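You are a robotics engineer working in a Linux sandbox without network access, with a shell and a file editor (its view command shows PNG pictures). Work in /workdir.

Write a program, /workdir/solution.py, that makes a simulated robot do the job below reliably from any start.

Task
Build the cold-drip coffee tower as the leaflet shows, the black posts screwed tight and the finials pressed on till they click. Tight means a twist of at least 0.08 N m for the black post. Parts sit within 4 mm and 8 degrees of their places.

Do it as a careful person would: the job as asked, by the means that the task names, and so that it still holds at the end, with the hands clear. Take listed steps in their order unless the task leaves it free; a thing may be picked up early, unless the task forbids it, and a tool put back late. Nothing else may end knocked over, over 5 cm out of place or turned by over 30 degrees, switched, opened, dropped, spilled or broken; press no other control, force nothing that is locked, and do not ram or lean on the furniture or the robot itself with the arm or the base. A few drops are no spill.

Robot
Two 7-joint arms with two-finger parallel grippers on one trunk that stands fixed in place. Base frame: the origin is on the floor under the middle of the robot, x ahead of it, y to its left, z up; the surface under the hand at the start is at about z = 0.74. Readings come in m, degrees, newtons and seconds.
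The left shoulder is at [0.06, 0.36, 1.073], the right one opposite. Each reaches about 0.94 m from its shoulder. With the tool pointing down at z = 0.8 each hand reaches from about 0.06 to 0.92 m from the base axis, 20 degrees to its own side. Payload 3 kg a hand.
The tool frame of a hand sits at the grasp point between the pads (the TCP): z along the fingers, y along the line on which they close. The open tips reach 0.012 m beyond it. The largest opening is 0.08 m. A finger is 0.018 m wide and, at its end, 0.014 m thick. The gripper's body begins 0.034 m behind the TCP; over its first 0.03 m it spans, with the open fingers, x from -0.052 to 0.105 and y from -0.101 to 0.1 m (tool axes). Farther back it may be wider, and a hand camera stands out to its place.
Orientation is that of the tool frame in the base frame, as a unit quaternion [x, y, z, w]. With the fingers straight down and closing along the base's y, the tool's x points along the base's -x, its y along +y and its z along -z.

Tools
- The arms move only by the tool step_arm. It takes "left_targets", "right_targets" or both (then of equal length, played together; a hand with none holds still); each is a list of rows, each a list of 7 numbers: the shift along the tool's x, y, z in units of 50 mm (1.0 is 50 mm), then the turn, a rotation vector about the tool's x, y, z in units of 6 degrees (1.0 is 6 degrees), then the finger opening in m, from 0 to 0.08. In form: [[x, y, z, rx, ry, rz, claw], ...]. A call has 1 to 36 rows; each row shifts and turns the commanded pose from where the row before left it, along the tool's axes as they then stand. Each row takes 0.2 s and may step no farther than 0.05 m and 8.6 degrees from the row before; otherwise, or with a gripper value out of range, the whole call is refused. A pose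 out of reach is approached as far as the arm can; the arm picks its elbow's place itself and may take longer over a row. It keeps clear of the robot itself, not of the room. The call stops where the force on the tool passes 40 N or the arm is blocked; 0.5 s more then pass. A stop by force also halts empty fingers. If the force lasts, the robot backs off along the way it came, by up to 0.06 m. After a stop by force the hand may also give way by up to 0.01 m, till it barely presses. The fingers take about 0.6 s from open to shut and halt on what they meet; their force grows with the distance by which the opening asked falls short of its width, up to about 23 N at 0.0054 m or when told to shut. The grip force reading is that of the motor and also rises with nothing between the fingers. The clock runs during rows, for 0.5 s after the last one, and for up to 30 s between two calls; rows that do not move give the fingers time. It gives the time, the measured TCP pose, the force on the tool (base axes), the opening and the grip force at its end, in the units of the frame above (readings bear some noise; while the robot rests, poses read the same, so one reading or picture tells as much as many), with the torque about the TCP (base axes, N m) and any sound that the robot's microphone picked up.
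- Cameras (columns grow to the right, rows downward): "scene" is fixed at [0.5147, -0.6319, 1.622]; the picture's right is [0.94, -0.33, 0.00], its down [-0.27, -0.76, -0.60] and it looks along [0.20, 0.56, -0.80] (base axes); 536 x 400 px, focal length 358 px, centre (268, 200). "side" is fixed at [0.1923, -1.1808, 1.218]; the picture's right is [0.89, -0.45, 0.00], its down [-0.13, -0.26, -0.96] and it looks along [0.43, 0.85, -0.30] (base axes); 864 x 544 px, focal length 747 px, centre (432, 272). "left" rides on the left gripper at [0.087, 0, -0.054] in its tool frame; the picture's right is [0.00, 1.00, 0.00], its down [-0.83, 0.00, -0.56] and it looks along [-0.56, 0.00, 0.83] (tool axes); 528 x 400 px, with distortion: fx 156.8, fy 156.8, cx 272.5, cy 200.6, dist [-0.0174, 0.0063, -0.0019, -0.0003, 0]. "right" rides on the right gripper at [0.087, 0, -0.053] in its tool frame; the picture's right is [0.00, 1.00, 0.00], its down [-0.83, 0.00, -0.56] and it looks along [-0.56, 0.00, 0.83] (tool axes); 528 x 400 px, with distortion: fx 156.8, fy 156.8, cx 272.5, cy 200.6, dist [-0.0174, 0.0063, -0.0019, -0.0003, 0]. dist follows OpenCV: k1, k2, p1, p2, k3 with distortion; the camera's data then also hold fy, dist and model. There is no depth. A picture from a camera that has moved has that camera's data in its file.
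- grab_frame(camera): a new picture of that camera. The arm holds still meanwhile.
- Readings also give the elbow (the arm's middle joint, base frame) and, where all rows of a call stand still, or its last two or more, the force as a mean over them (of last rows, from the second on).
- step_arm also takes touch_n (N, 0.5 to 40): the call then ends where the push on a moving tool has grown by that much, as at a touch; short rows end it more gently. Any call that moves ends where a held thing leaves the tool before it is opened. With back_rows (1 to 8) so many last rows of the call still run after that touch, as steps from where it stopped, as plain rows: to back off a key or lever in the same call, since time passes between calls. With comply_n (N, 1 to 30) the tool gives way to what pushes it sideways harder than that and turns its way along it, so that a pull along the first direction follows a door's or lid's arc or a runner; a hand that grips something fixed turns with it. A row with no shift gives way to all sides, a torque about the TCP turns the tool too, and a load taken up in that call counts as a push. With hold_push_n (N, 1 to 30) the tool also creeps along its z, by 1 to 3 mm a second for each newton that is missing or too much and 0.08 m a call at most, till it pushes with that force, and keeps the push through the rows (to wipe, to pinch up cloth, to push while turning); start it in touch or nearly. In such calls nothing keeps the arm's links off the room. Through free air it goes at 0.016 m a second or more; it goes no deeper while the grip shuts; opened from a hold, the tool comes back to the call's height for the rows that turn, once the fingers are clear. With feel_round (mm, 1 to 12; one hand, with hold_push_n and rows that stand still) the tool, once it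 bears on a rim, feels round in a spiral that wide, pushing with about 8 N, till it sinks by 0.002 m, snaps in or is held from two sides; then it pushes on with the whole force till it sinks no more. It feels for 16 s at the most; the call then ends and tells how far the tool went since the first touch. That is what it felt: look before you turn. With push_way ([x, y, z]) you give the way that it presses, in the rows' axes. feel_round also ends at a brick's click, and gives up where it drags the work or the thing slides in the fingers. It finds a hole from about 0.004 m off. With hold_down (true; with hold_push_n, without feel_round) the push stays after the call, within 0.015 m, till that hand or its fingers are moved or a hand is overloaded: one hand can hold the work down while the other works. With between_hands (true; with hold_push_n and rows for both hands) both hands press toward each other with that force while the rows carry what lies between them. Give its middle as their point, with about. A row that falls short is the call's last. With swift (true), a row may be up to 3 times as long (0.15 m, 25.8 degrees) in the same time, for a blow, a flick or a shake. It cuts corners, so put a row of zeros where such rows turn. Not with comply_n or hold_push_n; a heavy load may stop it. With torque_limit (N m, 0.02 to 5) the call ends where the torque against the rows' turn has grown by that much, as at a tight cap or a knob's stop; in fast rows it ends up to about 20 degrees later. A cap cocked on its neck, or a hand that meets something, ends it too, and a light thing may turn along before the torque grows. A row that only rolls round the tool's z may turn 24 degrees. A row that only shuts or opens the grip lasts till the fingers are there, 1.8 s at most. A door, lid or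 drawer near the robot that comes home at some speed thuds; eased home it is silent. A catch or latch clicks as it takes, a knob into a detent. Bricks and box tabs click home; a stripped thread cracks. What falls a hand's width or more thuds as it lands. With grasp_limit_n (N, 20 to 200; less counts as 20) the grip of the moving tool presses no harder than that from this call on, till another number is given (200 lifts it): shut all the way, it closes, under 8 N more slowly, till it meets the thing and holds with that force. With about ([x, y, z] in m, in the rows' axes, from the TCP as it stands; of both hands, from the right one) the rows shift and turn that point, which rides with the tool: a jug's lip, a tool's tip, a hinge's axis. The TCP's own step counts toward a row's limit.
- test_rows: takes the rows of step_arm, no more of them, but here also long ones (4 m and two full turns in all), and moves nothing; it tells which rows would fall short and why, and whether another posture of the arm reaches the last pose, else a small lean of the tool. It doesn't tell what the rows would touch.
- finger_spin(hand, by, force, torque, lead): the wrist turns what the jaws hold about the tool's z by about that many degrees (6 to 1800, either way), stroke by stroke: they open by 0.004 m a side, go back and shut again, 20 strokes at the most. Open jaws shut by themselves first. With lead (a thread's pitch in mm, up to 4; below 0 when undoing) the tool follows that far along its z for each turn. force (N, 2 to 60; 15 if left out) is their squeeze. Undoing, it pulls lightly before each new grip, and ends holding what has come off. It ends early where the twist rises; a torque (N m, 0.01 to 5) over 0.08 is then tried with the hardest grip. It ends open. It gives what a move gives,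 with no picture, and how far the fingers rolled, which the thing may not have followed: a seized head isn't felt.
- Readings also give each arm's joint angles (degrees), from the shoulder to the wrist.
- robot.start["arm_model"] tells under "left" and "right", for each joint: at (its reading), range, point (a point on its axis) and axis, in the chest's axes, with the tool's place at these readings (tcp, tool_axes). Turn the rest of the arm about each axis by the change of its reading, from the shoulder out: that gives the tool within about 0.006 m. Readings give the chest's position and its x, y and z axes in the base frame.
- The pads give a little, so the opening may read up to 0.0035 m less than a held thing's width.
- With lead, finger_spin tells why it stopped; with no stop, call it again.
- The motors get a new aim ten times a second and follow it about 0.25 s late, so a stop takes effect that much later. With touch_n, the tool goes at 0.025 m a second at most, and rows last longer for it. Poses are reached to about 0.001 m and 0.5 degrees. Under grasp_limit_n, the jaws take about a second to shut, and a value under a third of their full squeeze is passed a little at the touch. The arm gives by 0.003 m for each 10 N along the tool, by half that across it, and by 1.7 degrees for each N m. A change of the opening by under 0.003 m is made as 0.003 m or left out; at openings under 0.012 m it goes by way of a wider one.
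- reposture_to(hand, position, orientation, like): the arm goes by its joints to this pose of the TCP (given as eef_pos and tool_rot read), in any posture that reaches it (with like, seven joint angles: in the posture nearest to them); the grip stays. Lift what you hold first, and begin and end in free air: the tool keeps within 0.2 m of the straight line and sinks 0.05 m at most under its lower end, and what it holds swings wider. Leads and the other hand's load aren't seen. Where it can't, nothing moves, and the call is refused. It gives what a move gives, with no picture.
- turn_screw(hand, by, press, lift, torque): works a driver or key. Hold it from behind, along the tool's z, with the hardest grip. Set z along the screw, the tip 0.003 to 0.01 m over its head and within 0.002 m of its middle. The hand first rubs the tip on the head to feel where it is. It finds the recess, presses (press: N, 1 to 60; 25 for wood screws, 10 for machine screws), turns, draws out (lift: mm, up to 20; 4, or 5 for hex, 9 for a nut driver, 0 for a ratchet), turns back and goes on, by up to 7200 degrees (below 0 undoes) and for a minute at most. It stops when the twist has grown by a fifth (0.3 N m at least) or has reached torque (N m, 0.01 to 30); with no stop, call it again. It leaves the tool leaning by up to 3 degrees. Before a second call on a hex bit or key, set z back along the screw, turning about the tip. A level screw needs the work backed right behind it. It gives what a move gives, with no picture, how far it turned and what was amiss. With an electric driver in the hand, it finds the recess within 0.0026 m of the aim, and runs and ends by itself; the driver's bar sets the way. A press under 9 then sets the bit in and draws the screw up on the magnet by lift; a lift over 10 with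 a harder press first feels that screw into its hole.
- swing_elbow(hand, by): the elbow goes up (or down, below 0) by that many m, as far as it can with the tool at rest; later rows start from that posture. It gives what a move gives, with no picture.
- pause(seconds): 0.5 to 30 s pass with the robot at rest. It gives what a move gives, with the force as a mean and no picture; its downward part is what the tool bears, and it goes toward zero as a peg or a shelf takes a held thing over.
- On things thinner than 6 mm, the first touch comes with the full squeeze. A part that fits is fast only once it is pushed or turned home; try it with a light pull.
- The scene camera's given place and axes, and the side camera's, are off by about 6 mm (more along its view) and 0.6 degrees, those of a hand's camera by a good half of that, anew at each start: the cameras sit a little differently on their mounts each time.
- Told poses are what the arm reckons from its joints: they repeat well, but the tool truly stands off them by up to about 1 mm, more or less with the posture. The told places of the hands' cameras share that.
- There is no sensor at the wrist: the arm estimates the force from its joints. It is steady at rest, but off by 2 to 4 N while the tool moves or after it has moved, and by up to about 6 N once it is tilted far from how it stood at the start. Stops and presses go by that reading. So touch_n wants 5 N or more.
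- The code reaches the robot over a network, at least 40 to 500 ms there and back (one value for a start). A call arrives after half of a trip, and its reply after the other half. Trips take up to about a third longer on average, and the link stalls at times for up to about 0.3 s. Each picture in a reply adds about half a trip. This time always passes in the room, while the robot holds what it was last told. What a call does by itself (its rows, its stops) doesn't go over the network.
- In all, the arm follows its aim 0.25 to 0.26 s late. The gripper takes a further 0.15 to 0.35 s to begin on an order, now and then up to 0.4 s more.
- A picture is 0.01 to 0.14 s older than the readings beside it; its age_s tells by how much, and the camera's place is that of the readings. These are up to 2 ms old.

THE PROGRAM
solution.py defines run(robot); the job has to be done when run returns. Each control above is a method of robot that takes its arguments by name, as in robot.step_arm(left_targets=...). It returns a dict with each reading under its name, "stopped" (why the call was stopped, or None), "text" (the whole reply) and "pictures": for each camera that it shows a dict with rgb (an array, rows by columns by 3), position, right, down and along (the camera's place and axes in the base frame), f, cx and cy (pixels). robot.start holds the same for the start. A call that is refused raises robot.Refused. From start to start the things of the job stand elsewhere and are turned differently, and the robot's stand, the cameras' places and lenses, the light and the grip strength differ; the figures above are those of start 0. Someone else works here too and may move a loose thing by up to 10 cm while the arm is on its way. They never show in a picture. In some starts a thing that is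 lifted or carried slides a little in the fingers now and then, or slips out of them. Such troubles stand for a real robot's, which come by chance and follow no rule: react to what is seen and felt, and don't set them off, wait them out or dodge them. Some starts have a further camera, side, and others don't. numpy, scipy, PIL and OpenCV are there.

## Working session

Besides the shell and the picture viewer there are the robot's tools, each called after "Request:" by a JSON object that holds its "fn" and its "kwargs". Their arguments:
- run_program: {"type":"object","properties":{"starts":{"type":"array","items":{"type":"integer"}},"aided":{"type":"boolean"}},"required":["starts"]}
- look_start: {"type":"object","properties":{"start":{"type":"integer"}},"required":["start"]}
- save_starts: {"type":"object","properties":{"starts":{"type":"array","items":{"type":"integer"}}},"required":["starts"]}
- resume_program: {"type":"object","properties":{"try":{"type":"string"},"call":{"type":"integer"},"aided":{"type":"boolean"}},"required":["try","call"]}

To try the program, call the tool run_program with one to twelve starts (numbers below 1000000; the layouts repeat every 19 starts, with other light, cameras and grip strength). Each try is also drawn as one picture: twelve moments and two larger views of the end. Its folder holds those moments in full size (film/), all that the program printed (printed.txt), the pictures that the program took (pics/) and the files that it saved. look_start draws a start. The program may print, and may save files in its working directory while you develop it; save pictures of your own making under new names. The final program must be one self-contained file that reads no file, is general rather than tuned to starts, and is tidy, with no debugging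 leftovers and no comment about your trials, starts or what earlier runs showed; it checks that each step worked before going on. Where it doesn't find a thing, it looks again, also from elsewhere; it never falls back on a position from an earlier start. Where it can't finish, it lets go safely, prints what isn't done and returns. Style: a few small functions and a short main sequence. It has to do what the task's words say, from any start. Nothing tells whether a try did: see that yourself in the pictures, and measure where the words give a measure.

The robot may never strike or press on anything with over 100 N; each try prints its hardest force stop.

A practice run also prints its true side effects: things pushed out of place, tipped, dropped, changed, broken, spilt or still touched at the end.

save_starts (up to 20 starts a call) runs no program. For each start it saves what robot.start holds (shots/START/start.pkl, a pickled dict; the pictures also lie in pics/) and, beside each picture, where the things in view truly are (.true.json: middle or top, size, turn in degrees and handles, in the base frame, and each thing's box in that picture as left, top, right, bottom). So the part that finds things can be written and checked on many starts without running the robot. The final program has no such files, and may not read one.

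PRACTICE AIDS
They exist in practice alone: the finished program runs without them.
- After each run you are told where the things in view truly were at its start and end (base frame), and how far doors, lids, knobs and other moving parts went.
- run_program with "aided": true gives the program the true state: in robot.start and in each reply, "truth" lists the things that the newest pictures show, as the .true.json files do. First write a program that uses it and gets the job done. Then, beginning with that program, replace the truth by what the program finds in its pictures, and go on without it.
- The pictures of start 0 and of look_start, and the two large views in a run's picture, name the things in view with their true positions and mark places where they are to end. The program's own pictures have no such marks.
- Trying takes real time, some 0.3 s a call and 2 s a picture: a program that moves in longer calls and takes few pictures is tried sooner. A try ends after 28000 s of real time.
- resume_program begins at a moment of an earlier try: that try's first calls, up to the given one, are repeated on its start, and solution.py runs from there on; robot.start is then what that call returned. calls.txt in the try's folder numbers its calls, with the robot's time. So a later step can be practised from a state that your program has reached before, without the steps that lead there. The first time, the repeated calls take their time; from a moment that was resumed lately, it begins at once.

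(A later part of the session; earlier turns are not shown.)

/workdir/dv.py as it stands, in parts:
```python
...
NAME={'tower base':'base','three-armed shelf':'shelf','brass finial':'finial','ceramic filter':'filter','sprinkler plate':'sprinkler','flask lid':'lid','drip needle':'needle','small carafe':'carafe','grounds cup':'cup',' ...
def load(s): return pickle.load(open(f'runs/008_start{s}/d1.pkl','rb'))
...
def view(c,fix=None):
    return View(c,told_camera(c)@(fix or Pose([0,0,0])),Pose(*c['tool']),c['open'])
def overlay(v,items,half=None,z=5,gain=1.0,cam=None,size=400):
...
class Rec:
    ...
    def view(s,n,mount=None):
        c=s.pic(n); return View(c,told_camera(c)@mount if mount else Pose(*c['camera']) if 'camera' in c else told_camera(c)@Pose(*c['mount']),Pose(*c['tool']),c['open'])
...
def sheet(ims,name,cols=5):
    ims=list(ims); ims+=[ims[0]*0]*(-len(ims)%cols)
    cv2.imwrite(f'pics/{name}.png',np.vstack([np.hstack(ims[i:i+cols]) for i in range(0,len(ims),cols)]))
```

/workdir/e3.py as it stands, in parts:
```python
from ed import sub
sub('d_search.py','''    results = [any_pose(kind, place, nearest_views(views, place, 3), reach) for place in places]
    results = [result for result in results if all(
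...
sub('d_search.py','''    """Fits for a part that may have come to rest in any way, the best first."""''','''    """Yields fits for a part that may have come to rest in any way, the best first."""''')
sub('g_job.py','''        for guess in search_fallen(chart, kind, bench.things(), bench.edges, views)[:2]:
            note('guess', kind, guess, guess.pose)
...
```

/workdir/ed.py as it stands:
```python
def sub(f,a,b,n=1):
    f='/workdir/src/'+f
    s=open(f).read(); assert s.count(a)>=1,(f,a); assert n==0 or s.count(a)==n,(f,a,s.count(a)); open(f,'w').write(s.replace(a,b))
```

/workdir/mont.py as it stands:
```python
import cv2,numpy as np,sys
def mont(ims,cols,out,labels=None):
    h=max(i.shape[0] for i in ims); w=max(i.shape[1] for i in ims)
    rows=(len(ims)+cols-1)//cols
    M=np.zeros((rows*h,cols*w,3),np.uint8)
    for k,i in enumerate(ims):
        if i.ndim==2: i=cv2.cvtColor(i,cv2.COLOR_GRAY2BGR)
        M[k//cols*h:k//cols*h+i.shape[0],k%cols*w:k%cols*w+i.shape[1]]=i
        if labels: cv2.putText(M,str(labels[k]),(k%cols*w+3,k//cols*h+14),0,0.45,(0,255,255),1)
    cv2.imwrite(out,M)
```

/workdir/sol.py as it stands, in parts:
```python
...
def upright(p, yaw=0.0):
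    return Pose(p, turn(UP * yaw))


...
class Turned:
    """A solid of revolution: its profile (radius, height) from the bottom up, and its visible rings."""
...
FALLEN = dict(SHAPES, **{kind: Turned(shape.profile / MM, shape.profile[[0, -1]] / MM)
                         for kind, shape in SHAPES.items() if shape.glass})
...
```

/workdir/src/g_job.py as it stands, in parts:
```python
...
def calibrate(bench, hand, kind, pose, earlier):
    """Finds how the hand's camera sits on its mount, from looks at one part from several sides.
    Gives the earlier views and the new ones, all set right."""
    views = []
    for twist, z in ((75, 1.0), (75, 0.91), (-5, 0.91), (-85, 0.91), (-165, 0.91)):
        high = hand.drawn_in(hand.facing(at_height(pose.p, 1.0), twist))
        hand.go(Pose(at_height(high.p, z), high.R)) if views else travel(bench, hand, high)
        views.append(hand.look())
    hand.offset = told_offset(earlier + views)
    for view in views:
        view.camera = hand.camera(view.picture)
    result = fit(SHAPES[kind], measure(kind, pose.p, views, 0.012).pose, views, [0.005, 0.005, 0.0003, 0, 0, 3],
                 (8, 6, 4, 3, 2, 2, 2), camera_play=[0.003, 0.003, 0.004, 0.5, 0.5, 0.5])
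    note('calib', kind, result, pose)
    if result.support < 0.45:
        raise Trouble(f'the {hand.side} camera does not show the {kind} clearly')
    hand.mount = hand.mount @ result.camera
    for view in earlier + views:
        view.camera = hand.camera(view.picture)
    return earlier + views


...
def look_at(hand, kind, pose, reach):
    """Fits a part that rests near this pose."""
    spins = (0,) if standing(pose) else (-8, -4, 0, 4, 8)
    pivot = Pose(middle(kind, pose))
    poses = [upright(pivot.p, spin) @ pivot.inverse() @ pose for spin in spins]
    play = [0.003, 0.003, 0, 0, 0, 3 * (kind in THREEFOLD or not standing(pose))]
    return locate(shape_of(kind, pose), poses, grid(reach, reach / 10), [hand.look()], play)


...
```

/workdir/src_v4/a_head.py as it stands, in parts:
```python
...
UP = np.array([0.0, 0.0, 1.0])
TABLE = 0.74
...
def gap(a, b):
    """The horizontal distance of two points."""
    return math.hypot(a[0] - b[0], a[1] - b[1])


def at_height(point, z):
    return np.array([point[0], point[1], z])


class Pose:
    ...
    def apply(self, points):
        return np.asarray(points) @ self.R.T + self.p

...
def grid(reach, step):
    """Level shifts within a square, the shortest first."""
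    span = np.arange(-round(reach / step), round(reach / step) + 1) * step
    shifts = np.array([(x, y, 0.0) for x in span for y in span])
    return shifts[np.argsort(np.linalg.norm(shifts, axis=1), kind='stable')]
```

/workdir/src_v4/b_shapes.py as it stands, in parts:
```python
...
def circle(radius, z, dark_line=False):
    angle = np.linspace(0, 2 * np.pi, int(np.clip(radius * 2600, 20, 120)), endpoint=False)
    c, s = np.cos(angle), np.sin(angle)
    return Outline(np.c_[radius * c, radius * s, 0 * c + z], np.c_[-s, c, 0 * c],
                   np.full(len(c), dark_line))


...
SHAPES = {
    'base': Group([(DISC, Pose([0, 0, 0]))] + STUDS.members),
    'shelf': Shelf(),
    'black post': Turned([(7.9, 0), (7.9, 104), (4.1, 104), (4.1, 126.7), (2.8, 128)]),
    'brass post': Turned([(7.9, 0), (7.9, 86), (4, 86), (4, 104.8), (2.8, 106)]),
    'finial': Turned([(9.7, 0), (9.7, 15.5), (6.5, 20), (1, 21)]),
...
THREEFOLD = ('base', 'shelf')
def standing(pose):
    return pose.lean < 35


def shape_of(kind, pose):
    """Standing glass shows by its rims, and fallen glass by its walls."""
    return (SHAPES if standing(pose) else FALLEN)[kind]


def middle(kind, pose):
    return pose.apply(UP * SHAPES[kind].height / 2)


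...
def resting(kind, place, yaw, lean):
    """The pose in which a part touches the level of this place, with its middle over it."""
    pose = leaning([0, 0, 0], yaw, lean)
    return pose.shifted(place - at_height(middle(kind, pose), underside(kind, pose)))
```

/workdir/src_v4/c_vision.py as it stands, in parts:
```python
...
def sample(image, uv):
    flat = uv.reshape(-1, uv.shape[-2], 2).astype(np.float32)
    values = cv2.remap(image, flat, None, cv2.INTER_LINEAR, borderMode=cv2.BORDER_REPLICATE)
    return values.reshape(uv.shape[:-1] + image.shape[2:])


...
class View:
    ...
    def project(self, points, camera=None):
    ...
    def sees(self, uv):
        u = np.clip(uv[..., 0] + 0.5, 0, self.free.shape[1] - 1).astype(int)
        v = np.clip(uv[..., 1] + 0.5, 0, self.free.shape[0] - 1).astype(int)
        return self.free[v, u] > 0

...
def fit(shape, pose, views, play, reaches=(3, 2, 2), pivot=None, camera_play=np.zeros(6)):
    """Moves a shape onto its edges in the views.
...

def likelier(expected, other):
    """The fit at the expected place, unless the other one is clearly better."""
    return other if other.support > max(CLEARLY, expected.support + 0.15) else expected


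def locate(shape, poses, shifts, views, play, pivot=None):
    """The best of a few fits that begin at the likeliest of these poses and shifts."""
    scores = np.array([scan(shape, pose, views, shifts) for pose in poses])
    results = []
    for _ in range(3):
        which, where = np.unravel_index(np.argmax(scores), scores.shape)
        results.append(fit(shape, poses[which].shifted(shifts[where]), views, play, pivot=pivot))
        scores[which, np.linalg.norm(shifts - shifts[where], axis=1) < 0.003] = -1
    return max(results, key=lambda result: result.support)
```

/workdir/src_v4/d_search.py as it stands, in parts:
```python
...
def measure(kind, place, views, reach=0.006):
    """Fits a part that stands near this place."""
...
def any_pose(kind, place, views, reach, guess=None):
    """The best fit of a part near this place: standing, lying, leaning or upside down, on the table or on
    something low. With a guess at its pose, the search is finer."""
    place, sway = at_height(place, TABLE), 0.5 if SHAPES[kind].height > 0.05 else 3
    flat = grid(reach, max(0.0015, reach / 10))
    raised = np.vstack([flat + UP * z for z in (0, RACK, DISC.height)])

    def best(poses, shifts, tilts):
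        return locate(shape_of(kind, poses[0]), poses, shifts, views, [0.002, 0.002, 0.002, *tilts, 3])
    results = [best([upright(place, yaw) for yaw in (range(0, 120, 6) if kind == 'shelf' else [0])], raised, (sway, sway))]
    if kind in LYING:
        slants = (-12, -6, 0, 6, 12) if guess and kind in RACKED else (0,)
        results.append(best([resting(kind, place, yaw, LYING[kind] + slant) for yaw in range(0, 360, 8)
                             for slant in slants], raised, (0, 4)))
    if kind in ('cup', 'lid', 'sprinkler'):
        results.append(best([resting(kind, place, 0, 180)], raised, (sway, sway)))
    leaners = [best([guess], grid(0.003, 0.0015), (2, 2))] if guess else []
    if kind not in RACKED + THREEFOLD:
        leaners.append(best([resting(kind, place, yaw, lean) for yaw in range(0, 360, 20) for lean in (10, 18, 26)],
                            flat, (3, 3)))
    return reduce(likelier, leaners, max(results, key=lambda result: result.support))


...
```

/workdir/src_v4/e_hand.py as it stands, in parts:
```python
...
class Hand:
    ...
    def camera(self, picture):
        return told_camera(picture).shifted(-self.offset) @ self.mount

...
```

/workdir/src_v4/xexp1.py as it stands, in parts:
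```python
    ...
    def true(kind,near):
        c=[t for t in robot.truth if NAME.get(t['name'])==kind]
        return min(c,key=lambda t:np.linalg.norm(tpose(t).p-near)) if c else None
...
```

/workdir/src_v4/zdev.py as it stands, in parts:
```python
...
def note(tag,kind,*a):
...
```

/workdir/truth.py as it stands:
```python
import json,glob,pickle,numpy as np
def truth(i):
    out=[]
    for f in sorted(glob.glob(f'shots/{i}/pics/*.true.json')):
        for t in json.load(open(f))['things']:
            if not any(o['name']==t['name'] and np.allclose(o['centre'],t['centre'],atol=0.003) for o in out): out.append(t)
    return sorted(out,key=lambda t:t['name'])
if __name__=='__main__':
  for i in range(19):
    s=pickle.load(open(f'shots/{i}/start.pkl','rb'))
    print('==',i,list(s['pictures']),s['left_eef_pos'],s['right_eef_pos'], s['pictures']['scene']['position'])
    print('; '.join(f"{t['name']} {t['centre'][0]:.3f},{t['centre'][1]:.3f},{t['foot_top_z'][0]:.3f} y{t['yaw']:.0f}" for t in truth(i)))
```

```bash
cd /workdir && python - <<'E'
from ed import sub
sub('g_job.py','''    result = fit(SHAPES[kind], measure(kind, pose.p, views, 0.012).pose, views, [0.005, 0.005, 0.0003, 0, 0, 3],
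                 (8, 6, 4, 3, 2, 2, 2), camera_play=[0.003, 0.003, 0.004, 0.5, 0.5, 0.5])
    note('calib', kind, result, pose)
    if result.support < 0.45:''','''    result = best_fit(fit(SHAPES[kind], start, views, [0.005, 0.005, 0.0003, 0, 0, 3], (14, 14, 11, 8, 6, 4, 3, 2, 2, 2),
                          camera_play=[0.003, 0.003, 0.004, 0.5, 0.5, 0.5])
                      for start in (pose, measure(kind, pose.p, views, 0.012).pose))
    note('calib', kind, result, pose)
    if result.support < 0.55:''')
sub('c_vision.py','''def likelier(expected, other):''','''def best_fit(results):
    return max(results, key=lambda result: result.support)


def likelier(expected, other):''')
sub('c_vision.py','''    return max(results, key=lambda result: result.support)
''' if False else '''-1
    return max(results, key=lambda result: result.support)''','''-1
    return best_fit(results)''')
sub('d_search.py','max(results, key=lambda result: result.support))','best_fit(results))')
E
sh build.sh
cat > t47.py <<'E'
# look_at variants on recorded take pictures
from dv import *
import glob,sys
np.set_printoptions(precision=1)
class H:
    def look(s): return s.v
for d in sorted(glob.glob('runs/01[456]*'))[int(sys.argv[1])::2]:
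    R=Rec(d[5:]); out=[]
    for f in R.fits:
        if f[1]!='take': continue
        n,kind,pr=f[0],f[2],f[3]; h=H(); h.v=R.view(n)
        a=look_at(h,kind,pr,0.015); play=[0.003, 0.003, 0, 0, 0, 3 * (kind in THREEFOLD or not standing(pr))]
        b=fit(shape_of(kind,pr),pr,[h.v],play,(5,3,2,2)); c=fit(shape_of(kind,pr),pr,[h.v],play)
        if np.linalg.norm(a.pose.p-b.pose.p)>.0012 or np.linalg.norm(c.pose.p-b.pose.p)>.0012:
            T=[t for t in R.pics[n]['truth'] if NAME.get(t['name'])==kind]
            t=min(T,key=lambda t:np.linalg.norm(t['centre']-middle(kind,pr))) if T else None
            e=lambda r:'%.2f/%s'%(r.support,'%.1f'%(gap(middle(kind,r.pose),t['centre'])*1e3) if t and kind!='shelf' else 'm%.1f'%(gap(r.pose.p,pr.p)*1e3))
            print(d[5:8],d[-3:],n,kind,'lean%.0f'%pr.lean,'loc',e(a),'fit5',e(b),'fit3',e(c),flush=True)
E
export OMP_NUM_THREADS=1; (python t47.py 0 > o0.txt & python t47.py 1 > o1.txt; wait); cat o0.txt o1.txt
```

```text
014 t60 32 shelf lean0 loc 0.15/m13.6 fit5 0.12/m3.0 fit3 0.11/m2.7
014 t63 66 shelf lean0 loc 0.71/m7.5 fit5 0.20/m0.4 fit3 0.19/m0.4
014 t73 65 brass post lean90 loc 0.49/2.1 fit5 0.48/1.0 fit3 0.49/1.0
015 114 85 finial lean89 loc 0.43/185.5 fit5 0.62/181.2 fit3 0.62/181.2
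015 114 96 finial lean90 loc 0.80/1.2 fit5 0.29/7.1 fit3 0.30/7.4
015 114 113 needle lean0 loc 0.66/1.2 fit5 0.59/0.4 fit3 0.60/0.5
015 114 119 needle lean89 loc 0.62/2.9 fit5 0.62/1.9 fit3 0.62/1.9
015 118 116 sprinkler lean0 loc 0.74/0.8 fit5 0.36/4.6 fit3 0.35/4.6
015 118 119 brass post lean0 loc 0.38/15.2 fit5 0.65/1.6 fit3 0.65/1.6
015 118 143 finial lean0 loc 0.22/354.6 fit5 0.14/342.8 fit3 0.12/342.3
015 124 38 carafe lean0 loc 0.08/70.2 fit5 0.07/69.2 fit3 0.07/71.2
016 152 35 shelf lean0 loc 0.08/m16.0 fit5 0.03/m2.3 fit3 0.03/m1.1
016 156 44 sprinkler lean0 loc 0.72/0.9 fit5 0.33/4.1 fit3 0.34/4.2
016 156 74 finial lean0 loc 0.50/336.6 fit5 0.49/334.8 fit3 0.50/335.0
016 158 65 shelf lean0 loc 0.79/m5.6 fit5 0.79/m5.6 fit3 0.20/m0.9
016 160 77 finial lean90 loc 0.48/434.8 fit5 0.40/433.1 fit3 0.33/432.7
016 160 113 finial lean0 loc 0.76/216.3 fit5 0.76/216.2 fit3 0.20/217.4
016 160 142 needle lean0 loc 0.62/1.8 fit5 0.47/11.8 fit3 0.47/11.8
016 162 48 brass post lean0 loc 0.40/15.3 fit5 0.59/0.8 fit3 0.59/0.7
016 162 101 finial lean0 loc 0.76/456.2 fit5 0.76/456.1 fit3 0.29/452.6
014 t58 63 finial lean0 loc 0.08/322.4 fit5 0.05/303.9 fit3 0.05/303.9
014 t62 50 brass post lean0 loc 0.90/0.7 fit5 0.90/0.7 fit3 0.37/4.9
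014 t75 68 shelf lean0 loc 0.13/m13.0 fit5 0.11/m0.7 fit3 0.11/m0.7
015 128 99 needle lean86 loc 0.68/0.8 fit5 0.50/2.8 fit3 0.50/2.8
016 155 44 shelf lean0 loc 0.08/m12.1 fit5 0.07/m1.7 fit3 0.06/m1.5
016 155 80 brass post lean81 loc 0.64/2.3 fit5 0.61/0.3 fit3 0.61/0.2
016 155 82 brass post lean90 loc 0.56/0.4 fit5 0.56/0.4 fit3 0.24/2.5
016 157 46 brass post lean0 loc 0.47/12.3 fit5 0.51/1.4 fit3 0.51/1.3
016 161 35 cup lean0 loc 0.03/112.3 fit5 0.00/95.3 fit3 0.00/95.3
016 163 48 filter lean0 loc 0.08/82.6 fit5 0.03/78.0 fit3 0.03/78.0
```

```bash
cd /workdir && python - <<'E'
from ed import sub
sub('g_job.py','''    return locate(shape_of(kind, pose), poses, grid(reach, reach / 10), [hand.look()], play)
''','''    shape, views = shape_of(kind, pose), [hand.look()]
    return best_fit([fit(shape, pose, views, play), locate(shape, poses, grid(reach, reach / 10), views, play)])
''')
E
sh build.sh
cat > t48.py <<'E'
from dv import *
import glob,sys
np.set_printoptions(precision=2)
rows=[]
for d in sorted(glob.glob('runs/01[456]*')):
    R=Rec(d[5:])
    for f in R.fits:
        if f[2]!='finial' or f[1] not in('take','found','guess') or f[4].lean>35 or f[5]<.35: continue
        for n in range(f[0]-{'take':0,'found':1,'guess':2}[f[1]],f[0]+1):
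            v=R.view(n); P=f[4]
            c=np.vstack([circle(.0015,.021).points]); ring=circle(.007,.020).points
            uv=v.project(P.apply(c)); 
            if not v.sees(uv).all(): continue
            a=sample(v.rgb,uv[None])[0,:,0].mean(); b=np.median(sample(v.rgb,v.project(P.apply(ring))[None])[0,:,0])
            rows.append((a/b,a,b,d[5:8],d[-3:],n,f[1],np.linalg.norm(v.camera.p-P.p)))
rows.sort(); print(len(rows))
for r in rows[:45]: print('%.2f %.2f %.2f %s %s %d %s %.2f'%r)
E
python t48.py
```

```text
171
0.23 0.13 0.56 016 160 69 guess 0.27
0.25 0.14 0.57 016 160 116 guess 0.29
0.25 0.19 0.77 016 160 68 guess 0.28
0.29 0.10 0.35 016 160 117 found 0.19
0.34 0.23 0.68 016 160 70 guess 0.29
0.36 0.15 0.41 016 160 115 guess 0.28
0.37 0.16 0.42 016 160 91 guess 0.28
0.39 0.16 0.42 016 160 95 found 0.18
0.46 0.26 0.56 016 160 114 guess 0.28
0.48 0.33 0.69 014 t58 69 take 0.14
0.48 0.24 0.51 016 162 86 take 0.14
0.48 0.29 0.60 014 t67 66 take 0.13
0.49 0.30 0.61 016 153 62 take 0.13
0.51 0.31 0.61 015 124 125 take 0.14
0.51 0.29 0.56 016 161 68 take 0.14
0.52 0.21 0.40 016 160 92 guess 0.31
0.53 0.26 0.48 016 162 101 take 0.14
0.56 0.30 0.54 014 t73 78 take 0.14
0.56 0.32 0.57 015 115 68 take 0.14
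0.59 0.32 0.55 016 155 106 found 0.17
0.61 0.22 0.36 016 160 96 take 0.14
0.61 0.29 0.47 014 t75 83 take 0.14
0.61 0.34 0.56 015 118 149 take 0.14
0.62 0.33 0.54 016 155 96 found 0.17
0.62 0.26 0.42 016 162 80 take 0.14
0.62 0.36 0.58 015 128 78 take 0.13
0.63 0.30 0.48 014 t68 67 take 0.14
0.63 0.31 0.50 014 t67 63 take 0.14
0.64 0.27 0.43 016 160 79 take 0.13
0.64 0.27 0.42 016 162 66 take 0.14
0.64 0.30 0.46 014 t75 80 take 0.14
0.64 0.30 0.47 016 154 66 take 0.14
0.65 0.31 0.48 016 158 74 take 0.14
0.65 0.30 0.46 015 115 74 take 0.14
0.65 0.36 0.55 015 118 148 found 0.17
0.66 0.33 0.49 016 156 77 take 0.14
0.66 0.30 0.45 014 t68 70 take 0.14
0.66 0.18 0.28 016 160 94 found 0.19
0.67 0.36 0.53 016 156 67 found 0.17
0.67 0.32 0.48 014 t63 72 take 0.14
0.67 0.29 0.43 016 162 73 take 0.14
0.68 0.25 0.37 016 160 61 take 0.14
0.68 0.39 0.58 015 124 121 found 0.17
0.68 0.30 0.45 016 160 113 take 0.13
0.68 0.32 0.46 014 t68 22 take 0.14
```

```bash
cd /workdir && cat > t48.py <<'E'
from dv import *
import glob,sys
np.set_printoptions(precision=2)
rows=[]
for d in sorted(glob.glob('runs/01[456]*')):
    R=Rec(d[5:])
    for f in R.fits:
        if f[2]!='finial' or f[1] not in('take','found') or f[4].lean>35 or f[5]<.35: continue
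        for n in range(f[0]-{'take':0,'found':1,'guess':2}[f[1]],f[0]+1):
            v=R.view(n); P=f[4]
            c=grid(.005,.001)+UP*.021
            uv=v.project(P.apply(c)); 
            if not v.sees(uv).all(): continue
            x=sample(v.rgb,uv[None])[0,:,0]; a=np.percentile(x,8); b=np.percentile(x,70)
            rows.append((a,a/b,b,d[5:8],d[-3:],n,f[1],np.linalg.norm(v.camera.p-P.p),overlay(v,[(SHAPES['finial'],P)],size=160)))
rows.sort(key=lambda r:r[0]); print(len(rows))
for r in rows[:24]: print('%.2f %.2f %.2f %s %s %d %s %.2f'%r[:8]); cv2.putText(r[8],'%s %d %.2f'%(r[4],r[5],r[0]),(2,12),0,.45,(255,255,0),1)
sheet([r[8] for r in rows[:24]],'a',8)
E
python t48.py
```

```text
126
0.03 0.07 0.36 016 160 96 take 0.14
0.03 0.12 0.29 016 160 118 found 0.17
0.04 0.12 0.29 016 160 119 take 0.14
0.05 0.15 0.31 016 160 94 found 0.19
0.07 0.24 0.28 016 160 117 found 0.19
0.07 0.21 0.34 016 160 95 found 0.18
0.20 0.48 0.40 016 160 79 take 0.13
0.21 0.52 0.39 016 161 64 take 0.14
0.22 0.50 0.44 016 162 101 take 0.14
0.22 0.52 0.42 016 160 113 take 0.13
0.22 0.63 0.35 016 160 61 take 0.14
0.22 0.64 0.35 016 160 64 take 0.14
0.22 0.58 0.39 016 162 86 take 0.14
0.23 0.40 0.56 016 160 67 take 0.15
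0.23 0.52 0.43 016 157 73 take 0.15
0.23 0.62 0.37 014 t63 69 take 0.14
0.23 0.50 0.47 016 161 61 take 0.14
0.24 0.54 0.44 016 155 97 take 0.15
0.24 0.56 0.42 014 t75 83 take 0.14
0.24 0.61 0.39 016 162 80 take 0.14
0.24 0.62 0.39 016 162 66 take 0.14
0.24 0.68 0.36 014 t75 31 take 0.14
0.24 0.60 0.41 016 157 70 take 0.15
0.25 0.66 0.37 016 156 74 take 0.16
```

View /workdir/pics/a.png

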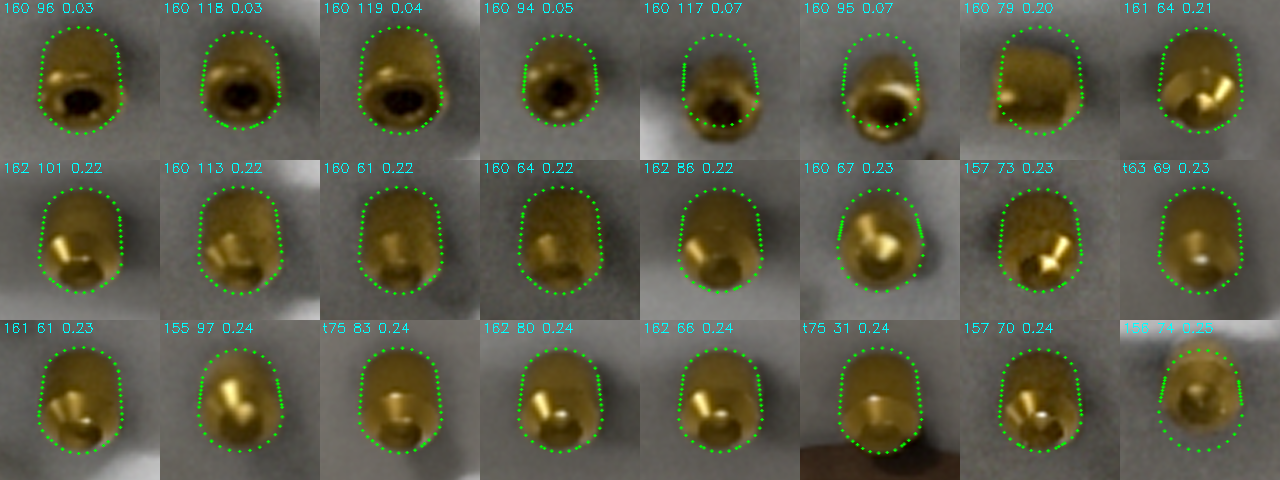

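```bash
cd /workdir && cat src/xexp3.py; cat > t49.py <<'E'
from dv import *
import glob
ims=[]
for d in sorted(glob.glob('runs/01[2456]*')):
    try: R=Rec(d[5:])
    except Exception as e: continue
    for n,c in enumerate(R.pics):
        for t in c['truth']:
            k=NAME.get(t['name'])
            if k in('lid','sprinkler') and t['tilt']>8 and 'camera' in c and t['centre'][2]<.8:
                dist=np.linalg.norm(np.array(t['centre'])-c['camera'][0])
                if dist<.22: print(d[5:],n,k,t['tilt'],t['centre'],'%.2f'%dist); ims.append((R,n,k,t))
out=[]
for R,n,k,t in ims[:20]:
    out.append(overlay(R.view(n),[(SHAPES[k],resting(k,at_height(t['centre'],TABLE),0,180))],size=300))
if out: sheet(out,'a',5)
E
python t49.py; grep -h 'sprinkler\|lid' runs/012*/printed.txt | head -20
```

```text
# ---- drop injection
import random, os
_seed=int(os.getcwd().split('start')[-1]) if 'start' in os.getcwd() else 0
_rng=random.Random(_seed)
_menu=[['carafe','needle','lid'],['cup','flask','finial'],['filter','brass post','needle'],['black post','sprinkler','flask'],['carafe','filter','shelf'],['cup','black post','needle']]
DROPS=list(_menu[_seed%6]); REC['drops']=[]
_move=Hand.move
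def _dmove(s,*stations,step=0.045,**o):
    if s.load and len(stations)>3 and s.load.kind in DROPS and s.load.stood:
        DROPS.remove(s.load.kind); k=_rng.randint(1,max(1,int(len(stations)*.6)))
        _move(s,*stations[:k],step=step)
        s.claw=GRIPS[s.load.kind].width+0.008; r=s.pose.inverse()@stations[min(k+1,len(stations)-1)]; d=r.p/max(1,np.linalg.norm(r.p)/.03)/.05/3
        s.read(s.robot.step_arm(**{s.side+'_targets':[[*map(float,d),0,0,0,s.claw]]*3}))
        print('DROP',s.load.kind,'row',k,'of',len(stations),'at',s.pose.p*1e3,'height %.0f'%((underside(s.load.kind,s.pose@s.load.pose)-TABLE)*1e3))
        s.grip(0); return 'dropped'
    return _move(s,*stations,step=step,**o)
Hand.move=_dmove
015_start129 51 sprinkler 180 [0.74, -0.105, 0.747] 0.18
015_start129 52 sprinkler 180 [0.74, -0.105, 0.747] 0.19
```

```bash
cd /workdir && cat > t49.py <<'E'
from dv import *
import glob
out=[]
R=Rec('015_start129'); 
for n in (49,50,51,52,53): out.append(overlay(R.view(n),[(SHAPES['sprinkler'],resting('sprinkler',np.array([.74,-.105,.74]),0,180))],size=300))
for r,n in (('015_start118',114),('015_start118',115),('016_start158',51),('016_start158',52),('016_start156',44)):
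    R=Rec(r); f=[f for f in R.fits if f[0]>=n and f[2]=='sprinkler'][0]; out.append(overlay(R.view(n),[(SHAPES['sprinkler'],f[4])],size=300))
for r in ('015_start114','015_start120','015_start126','016_start158','016_start156'):
    try:
        R=Rec(r); f=[f for f in R.fits if f[1] in('found','take') and f[2]=='lid'][0]; out.append(overlay(R.view(f[0]),[(SHAPES['lid'],f[4])],size=300))
    except Exception as e: print(r,e)
sheet(out,'a',5)
E
python t49.py; ls runs | tr '\n' ' '; grep -h 'DROP' runs/015*/log.txt | head -50
```

```text
002_start1 003_start15 004_start15 005_start15 006_start15 006_start34 006_start53 008_start19 008_start20 008_start21 008_start22 008_start23 008_start24 008_start25 008_start29 008_start30 008_start32 009_start15 010_start57 010_start58 010_start59 010_start61 010_start62 010_start63 010_start64 010_start66 010_start67 010_start68 010_start73 010_start75 011_start59 011_start60 011_start62 011_start63 011_start65 011_start69 011_start70 011_start71 011_start72 011_start73 012_start100 012_start101 012_start102 012_start103 012_start104 012_start105 012_start106 012_start107 012_start108 012_start109 013_start57 013_start58 013_start59 013_start61 013_start62 013_start63 013_start64 013_start66 013_start67 013_start68 013_start73 013_start75 014_start57 014_start58 014_start60 014_start62 014_start63 014_start64 014_start67 014_start68 014_start73 014_start75 015_start114 015_start115 015_start118 015_start119 015_start122 015_start123 015_start124 015_start126 015_start127 015_start128 015_start129 015_start131 016_start152 016_start153 016_start154 016_start155 016_start156 016_start157 016_start158 016_start159 016_start160 016_start161 016_start162 016_start163 DROP carafe row 2 of 11 at [578.3  -9.2 865.7] height 36
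DROP lid row 10 of 21 at [ 636.3 -187.8  817.5] height 59
DROP needle row 2 of 26 at [ 735.7 -286.8  901.9] height 42
DROP cup row 5 of 21 at [ 756.4 -363.1  858.4] height 66
DROP finial row 4 of 26 at [ 729.4 -498.9  785.5] height 29
DROP flask row 1 of 11 at [ 822.2 -334.6  860.3] height 26
DROP carafe row 6 of 11 at [733.5 -86.4 898.8] height 68
DROP shelf row 2 of 9 at [742.7 138.7 861. ] height 107
DROP filter row 3 of 13 at [ 554.6 -105.8  835.6] height 45
DROP black post row 5 of 18 at [604.2 170.1 880.9] height 42
DROP cup row 3 of 22 at [ 512.4 -426.1  822.3] height 30
DROP filter row 9 of 20 at [ 748.4 -253.9  838.8] height 48
DROP brass post row 4 of 18 at [700.9 231.7 862.4] height 42
DROP black post row 1 of 18 at [552.  296.  882.9] height 42
DROP filter row 9 of 38 at [ 845.5 -113.4  827.5] height 37
DROP carafe row 5 of 13 at [580.9 -31.6 865.7] height 35
DROP shelf row 1 of 11 at [790.6 146.9 793.2] height 39
DROP carafe row 5 of 10 at [712.1 -19.3 899.4] height 69
DROP cup row 1 of 23 at [ 527.1 -398.5  820.8] height 29
DROP finial row 1 of 7 at [622.4 149.  955.8] height 200
DROP flask row 1 of 17 at [ 537.6 -277.2  864.4] height 31
DROP filter row 4 of 19 at [ 653.7 -382.4  857. ] height 66
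DROP brass post row 7 of 16 at [667.6 134.8 866.4] height 47
DROP needle row 9 of 15 at [ 621.9 -176.1 1072.9] height 213
DROP black post row 10 of 18 at [596.3  89.5 882.6] height 43
DROP sprinkler row 5 of 10 at [ 672.4 -133.5  939.4] height 181
DROP black post row 6 of 17 at [680.3 134.5 882.8] height 42Traceback (most recent call last):
  File "/workdir/t49.py", line 5, in <module>
    for n in (49,50,51,52,53): out.append(overlay(R.view(n),[(SHAPES['sprinkler'],resting('sprinkler',np.array([.74,-.105,.74]),0,180))],size=300))
                                                  ~~~~~~^^^
  File "/workdir/dv.py", line 38, in view
    c=s.pic(n); return View(c,told_camera(c)@mount if mount else Pose(*c['camera']) if 'camera' in c else told_camera(c)@Pose(*c['mount']),Pose(*c['tool']),c['open'])
  File "/workdir/dv.py", line 36, in pic
    def pic(s,n): return dict(s.pics[n],rgb=cv2.imdecode(s.pics[n]['rgb'],1))
                              ~~~~~~^^^
IndexError: list index out of range
```

View /workdir/pics/a.png

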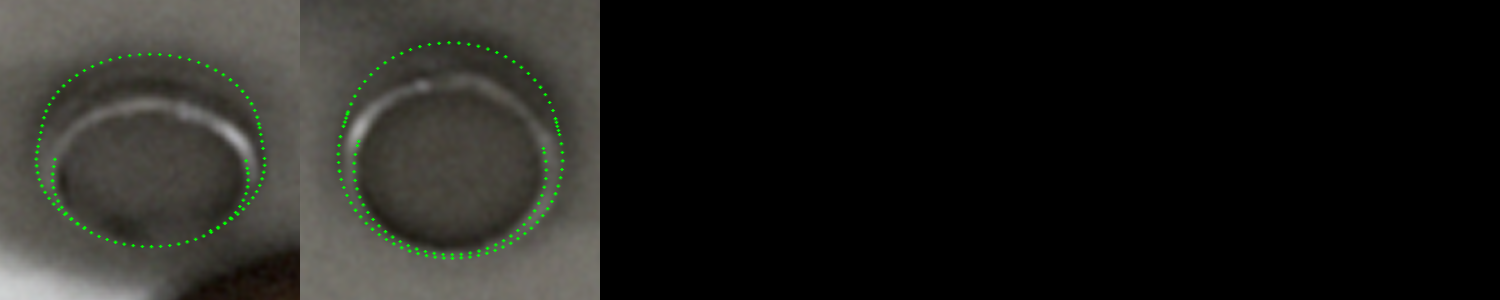

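```bash
cd /workdir && cat > t50.py <<'E'
from dv import *
import sol,glob,sys
np.set_printoptions(precision=2)
V={'old':Turned([(9.7, 0), (9.7, 15.5), (6.5, 20), (1, 21)]),'a':Turned([(9.7, 0), (9.7, 15.5), (4.6, 21)],rings=[(4.3,0)]),'b':Turned([(9.7, 0), (9.7, 16.5), (5, 21)],rings=[(4.3,0)]),'c':Turned([(9.7, 0), (9.7, 15.5), (6.5, 20), (1, 21)],rings=[(4.3,0)])}
S={k:[] for k in V}
for d in sorted(glob.glob('runs/01[456]*')):
    R=Rec(d[5:])
    for f in R.fits:
        if f[2]!='finial': continue
        if f[1]=='take' and f[4].lean<35 and f[5]>.6 and d[-3:]!='160':
            v=R.view(f[0])
            for k,s in V.items(): S[k].append(fit(s,f[4],[v],[.003,.003,0,0,0,0]).support)
        if f[1]=='found':
            vs=[R.view(f[0]-1),R.view(f[0])]; place=at_height(middle('finial',f[4]),TABLE); out=[]
            for k,s in V.items():
                SHAPES['finial']=FALLEN['finial']=s; sh=grid(.006,.0015); pl=[.002,.002,.0005,0,0,3]
                up=locate(s,[upright(place)],sh,vs,pl); dn=locate(s,[resting('finial',place,0,180)],sh,vs,pl)
                ly=locate(s,[resting('finial',place,y,90) for y in range(0,360,8)],sh,vs,pl)
                rv=locate(s,[resting('finial',place,ly.pose.yaw+180,90)],sh,vs,pl)
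                out.append('%s up%.2f dn%.2f ly%.2f(%.0f) rv%.2f'%(k,up.support,dn.support,ly.support,ly.pose.yaw,rv.support))
            print(d[-3:],f[0],'%.0f'%f[4].lean,' | '.join(out),flush=True)
print({k:np.mean(v) for k,v in S.items()})
E
python t50.py
```

```text
t58 68 1 old up0.89 dn0.40 ly0.48(128) rv0.47 | a up0.88 dn0.46 ly0.45(-72) rv0.40 | b up0.83 dn0.47 ly0.44(-72) rv0.39 | c up0.89 dn0.46 ly0.42(-56) rv0.44
t60 74 90 old up0.59 dn0.56 ly0.77(168) rv0.70 | a up0.59 dn0.53 ly0.69(168) rv0.60 | b up0.62 dn0.54 ly0.68(169) rv0.61 | c up0.59 dn0.53 ly0.67(168) rv0.60
114 75 89 old up0.49 dn0.54 ly0.67(-144) rv0.52 | a up0.46 dn0.46 ly0.65(-144) rv0.45 | b up0.50 dn0.44 ly0.65(-144) rv0.45 | c up0.49 dn0.46 ly0.67(-144) rv0.44
114 81 90 old up0.50 dn0.47 ly0.63(-15) rv0.55 | a up0.47 dn0.51 ly0.53(-8) rv0.55 | b up0.50 dn0.51 ly0.56(-8) rv0.54 | c up0.50 dn0.51 ly0.55(-8) rv0.55
115 73 0 old up0.94 dn0.47 ly0.50(128) rv0.48 | a up0.94 dn0.43 ly0.48(-73) rv0.43 | b up0.89 dn0.42 ly0.49(-72) rv0.40 | c up0.94 dn0.43 ly0.47(-73) rv0.41
118 148 0 old up0.89 dn0.45 ly0.60(144) rv0.56 | a up0.88 dn0.45 ly0.52(144) rv0.52 | b up0.84 dn0.44 ly0.51(152) rv0.47 | c up0.89 dn0.45 ly0.50(-112) rv0.41
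124 121 0 old up0.89 dn0.46 ly0.52(-57) rv0.50 | a up0.88 dn0.43 ly0.51(-105) rv0.41 | b up0.84 dn0.45 ly0.49(-105) rv0.38 | c up0.89 dn0.43 ly0.48(-105) rv0.38
127 67 1 old up0.87 dn0.54 ly0.52(-81) rv0.44 | a up0.88 dn0.47 ly0.48(96) rv0.45 | b up0.84 dn0.46 ly0.45(96) rv0.47 | c up0.87 dn0.47 ly0.44(120) rv0.43
155 96 0 old up0.87 dn0.46 ly0.60(-17) rv0.58 | a up0.87 dn0.41 ly0.56(-17) rv0.51 | b up0.78 dn0.43 ly0.53(-17) rv0.50 | c up0.87 dn0.41 ly0.52(-17) rv0.48
155 106 0 old up0.86 dn0.51 ly0.62(-24) rv0.60 | a up0.86 dn0.44 ly0.57(-16) rv0.56 | b up0.81 dn0.46 ly0.55(160) rv0.56 | c up0.86 dn0.44 ly0.54(160) rv0.55
156 67 0 old up0.92 dn0.42 ly0.46(-65) rv0.45 | a up0.92 dn0.46 ly0.45(-64) rv0.43 | b up0.84 dn0.44 ly0.46(-80) rv0.41 | c up0.92 dn0.46 ly0.42(97) rv0.45
160 72 91 old up0.53 dn0.64 ly0.50(-160) rv0.44 | a up0.52 dn0.58 ly0.46(-63) rv0.47 | b up0.52 dn0.55 ly0.45(-64) rv0.44 | c up0.53 dn0.58 ly0.51(-169) rv0.45
160 95 0 old up0.62 dn0.69 ly0.47(-72) rv0.47 | a up0.62 dn0.66 ly0.51(-168) rv0.46 | b up0.59 dn0.62 ly0.50(-168) rv0.44 | c up0.62 dn0.66 ly0.50(-168) rv0.43
160 107 90 old up0.46 dn0.38 ly0.50(-160) rv0.47 | a up0.46 dn0.43 ly0.48(-160) rv0.47 | b up0.44 dn0.42 ly0.46(-160) rv0.45 | c up0.46 dn0.43 ly0.50(-160) rv0.47
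160 118 1 old up0.59 dn0.73 ly0.48(169) rv0.51 | a up0.57 dn0.67 ly0.48(168) rv0.49 | b up0.56 dn0.64 ly0.48(159) rv0.53 | c up0.59 dn0.67 ly0.46(168) rv0.46
160 130 0 old up0.88 dn0.50 ly0.66(72) rv0.63 | a up0.87 dn0.53 ly0.60(176) rv0.51 | b up0.86 dn0.49 ly0.67(-104) rv0.49 | c up0.88 dn0.51 ly0.58(176) rv0.54
162 72 0 old up0.88 dn0.43 ly0.53(-57) rv0.47 | a up0.87 dn0.47 ly0.51(153) rv0.43 | b up0.85 dn0.46 ly0.50(159) rv0.43 | c up0.88 dn0.47 ly0.50(159) rv0.43
162 79 0 old up0.88 dn0.43 ly0.52(-57) rv0.49 | a up0.88 dn0.45 ly0.55(-105) rv0.36 | b up0.85 dn0.48 ly0.52(-105) rv0.37 | c up0.88 dn0.45 ly0.53(-105) rv0.37
162 85 91 old up0.53 dn0.43 ly0.82(81) rv0.60 | a up0.49 dn0.43 ly0.79(80) rv0.57 | b up0.45 dn0.41 ly0.75(79) rv0.55 | c up0.53 dn0.43 ly0.77(80) rv0.55
162 94 90 old up0.45 dn0.46 ly0.70(8) rv0.51 | a up0.44 dn0.42 ly0.65(8) rv0.49 | b up0.39 dn0.41 ly0.61(15) rv0.49 | c up0.45 dn0.42 ly0.63(8) rv0.49
{'old': np.float64(0.8345998641715892), 'a': np.float64(0.8549734603785359), 'b': np.float64(0.7878354419954603), 'c': np.float64(0.8345998641715892)}
```

```bash
cd /workdir && cat > t51.py <<'E'
from dv import *
import sol,glob,sys
s=Turned([(9.7, 0), (9.7, 15.5), (4.6, 21)],rings=[(4.3,0)]); SHAPES['finial']=FALLEN['finial']=s
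ims=[]
for r,n,mode in (('016_start160',72,'dn'),('016_start160',95,'dn'),('016_start160',118,'dn'),('016_start160',107,'ly'),('016_start162',85,'ly'),('016_start162',94,'ly'),('015_start114',75,'ly'),('015_start114',81,'ly'),('014_start60',74,'ly')):
    R=Rec(r); f=[f for f in R.fits if f[0]==n and f[1]=='found'][0]; vs=[R.view(n-1),R.view(n)]; place=at_height(middle('finial',f[4]),TABLE); sh=grid(.006,.0015); pl=[.002,.002,.0005,0,0,3]
    g=locate(s,[resting('finial',place,0,180)] if mode=='dn' else [resting('finial',place,y,90) for y in range(0,360,8)],sh,vs,pl)
    for v in vs:
        im=overlay(v,[(s,g.pose)],size=260); cv2.putText(im,'%s %d %.2f'%(r[-3:],n,g.support),(2,12),0,.45,(255,255,0),1); ims.append(im)
sheet(ims,'a',6)
E
python t51.py
```

```text
(no output)
```

View /workdir/pics/a.png

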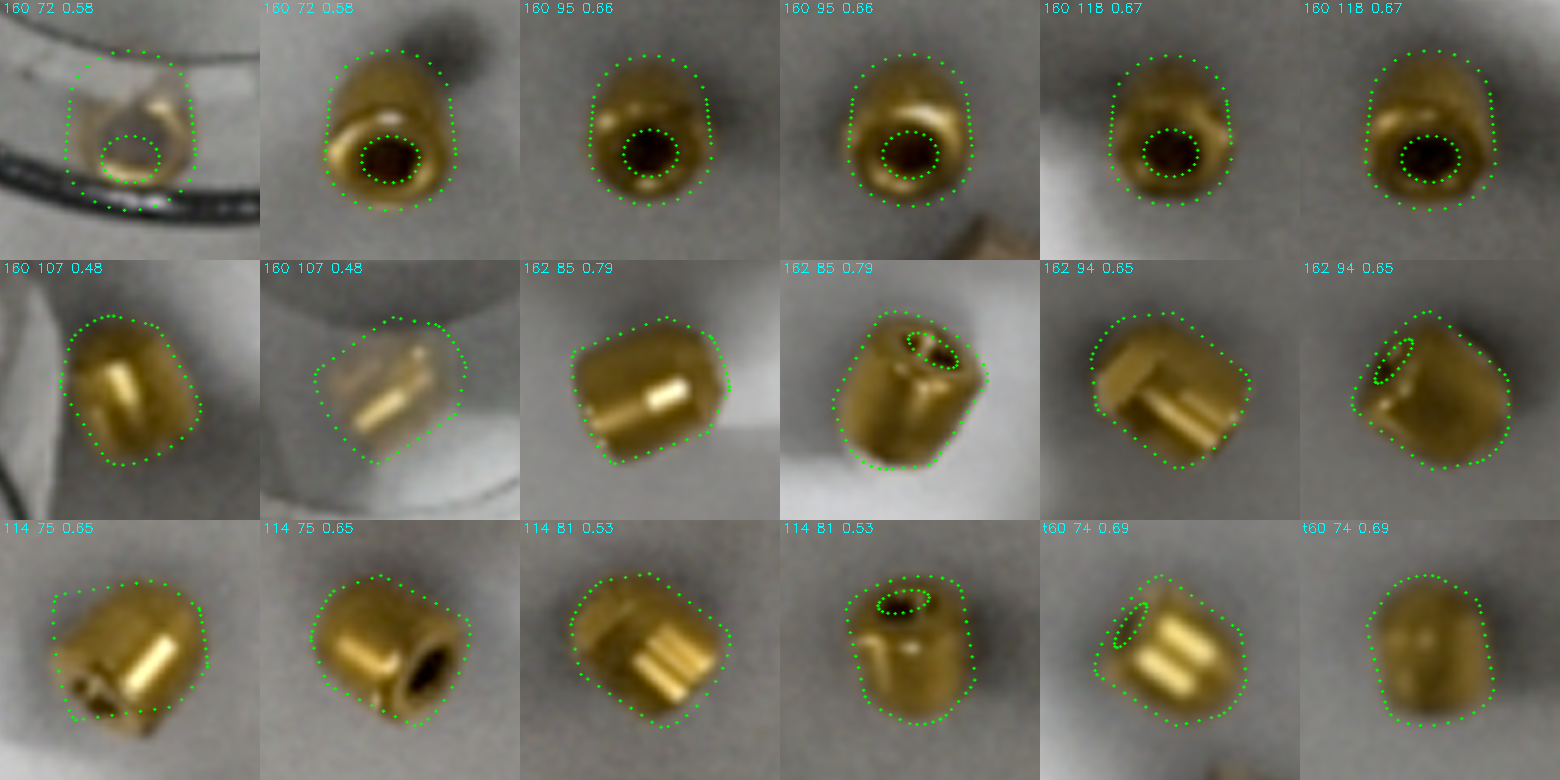

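```bash
cd /workdir && cat > t52.py <<'E'
from dv import *
import sol,glob,sys
from scipy.optimize import minimize
s=Turned([(9.7, 0), (9.7, 15.5), (4.6, 21)],rings=[(4.3,0)]); SHAPES['finial']=FALLEN['finial']=s
D=[]; pl=[.002,.002,.001,0,0,3]
for r,n,mode in (('016_start160',95,'dn'),('016_start160',118,'dn'),('016_start162',85,'ly'),('016_start162',94,'ly'),('015_start114',81,'ly'),('014_start60',74,'ly'),('016_start162',72,'up'),('016_start155',96,'up'),('015_start115',73,'up'),('015_start127',67,'up')):
    R=Rec(r); f=[f for f in R.fits if f[0]==n and f[1]=='found'][0]; vs=[R.view(n-1),R.view(n)]; place=at_height(middle('finial',f[4]),TABLE); sh=grid(.006,.0015)
    g=locate(s,[resting('finial',place,0,180*(mode=='dn'))] if mode!='ly' else [resting('finial',place,y,90) for y in range(0,360,8)],sh,vs,pl); D.append((g.pose,vs))
def mk(p): return Turned([(p[0]-p[1],0),(p[0],p[1]),(p[0],p[2]),(p[3],p[4])],rings=[(p[5],0)])
def sc(p): return [fit(mk(p),g,vs,pl).support for g,vs in D]
p=np.array([9.5,1,15.5,4.6,20.3,4.3]); print(np.array(sc(p)))
r=minimize(lambda p:-np.mean(sc(p)),p,method='Nelder-Mead',options=dict(initial_simplex=p+np.vstack([np.zeros(6),np.eye(6)*.6]),xatol=.05,fatol=.002,maxfev=250)); print(r.x,np.array(sc(r.x)))
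E
python t52.py; python - <<'E'
import json,glob
for t in json.load(open(glob.glob('/workdir/shots/0/*.true.json')[0])) if glob.glob('/workdir/shots/0/*.true.json') else []:
    pass
import sys; sys.path.insert(0,'/workdir')
from truth import truth
print([t for t in truth(0) if 'finial' in t['name'] or 'lid' in t['name'] or 'sprinkler' in t['name']])
E
```

```text
[0.67 0.65 0.77 0.68 0.55 0.72 0.87 0.8  0.85 0.83]
[ 9.66  0.11 15.22  4.62 20.34  4.98] [0.68 0.69 0.86 0.72 0.59 0.71 0.93 0.87 0.93 0.88]
[{'name': 'brass finial', 'centre': [0.783, -0.221, 0.75], 'size': [0.02, 0.02, 0.021], 'yaw': 131.0, 'tilt': 0, 'foot_top_z': [0.74, 0.761], 'box': [119, 185, 130, 193]}, {'name': 'flask lid', 'centre': [0.565, -0.401, 0.748], 'size': [0.056, 0.056, 0.016], 'yaw': -80.0, 'tilt': 0, 'foot_top_z': [0.74, 0.756], 'box': [-5, 96, 3, 114]}, {'name': 'sprinkler plate', 'centre': [0.535, -0.217, 0.747], 'size': [0.058, 0.058, 0.015], 'yaw': -167.0, 'tilt': 0, 'foot_top_z': [0.74, 0.755], 'box': [38, 63, 82, 101]}]
```

```bash
cd /workdir; python t45.py
```

```text
[10, 19]
[np.float64(0.8477710972348603), -0.085, np.float64(-0.3255533244194414), np.float64(29.567871795659794)] -4.190760542902607
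[np.float64(0.8468702354927856), -0.085, np.float64(-0.47203416434217493), np.float64(29.895205072040447)] -5.062541871146003
```

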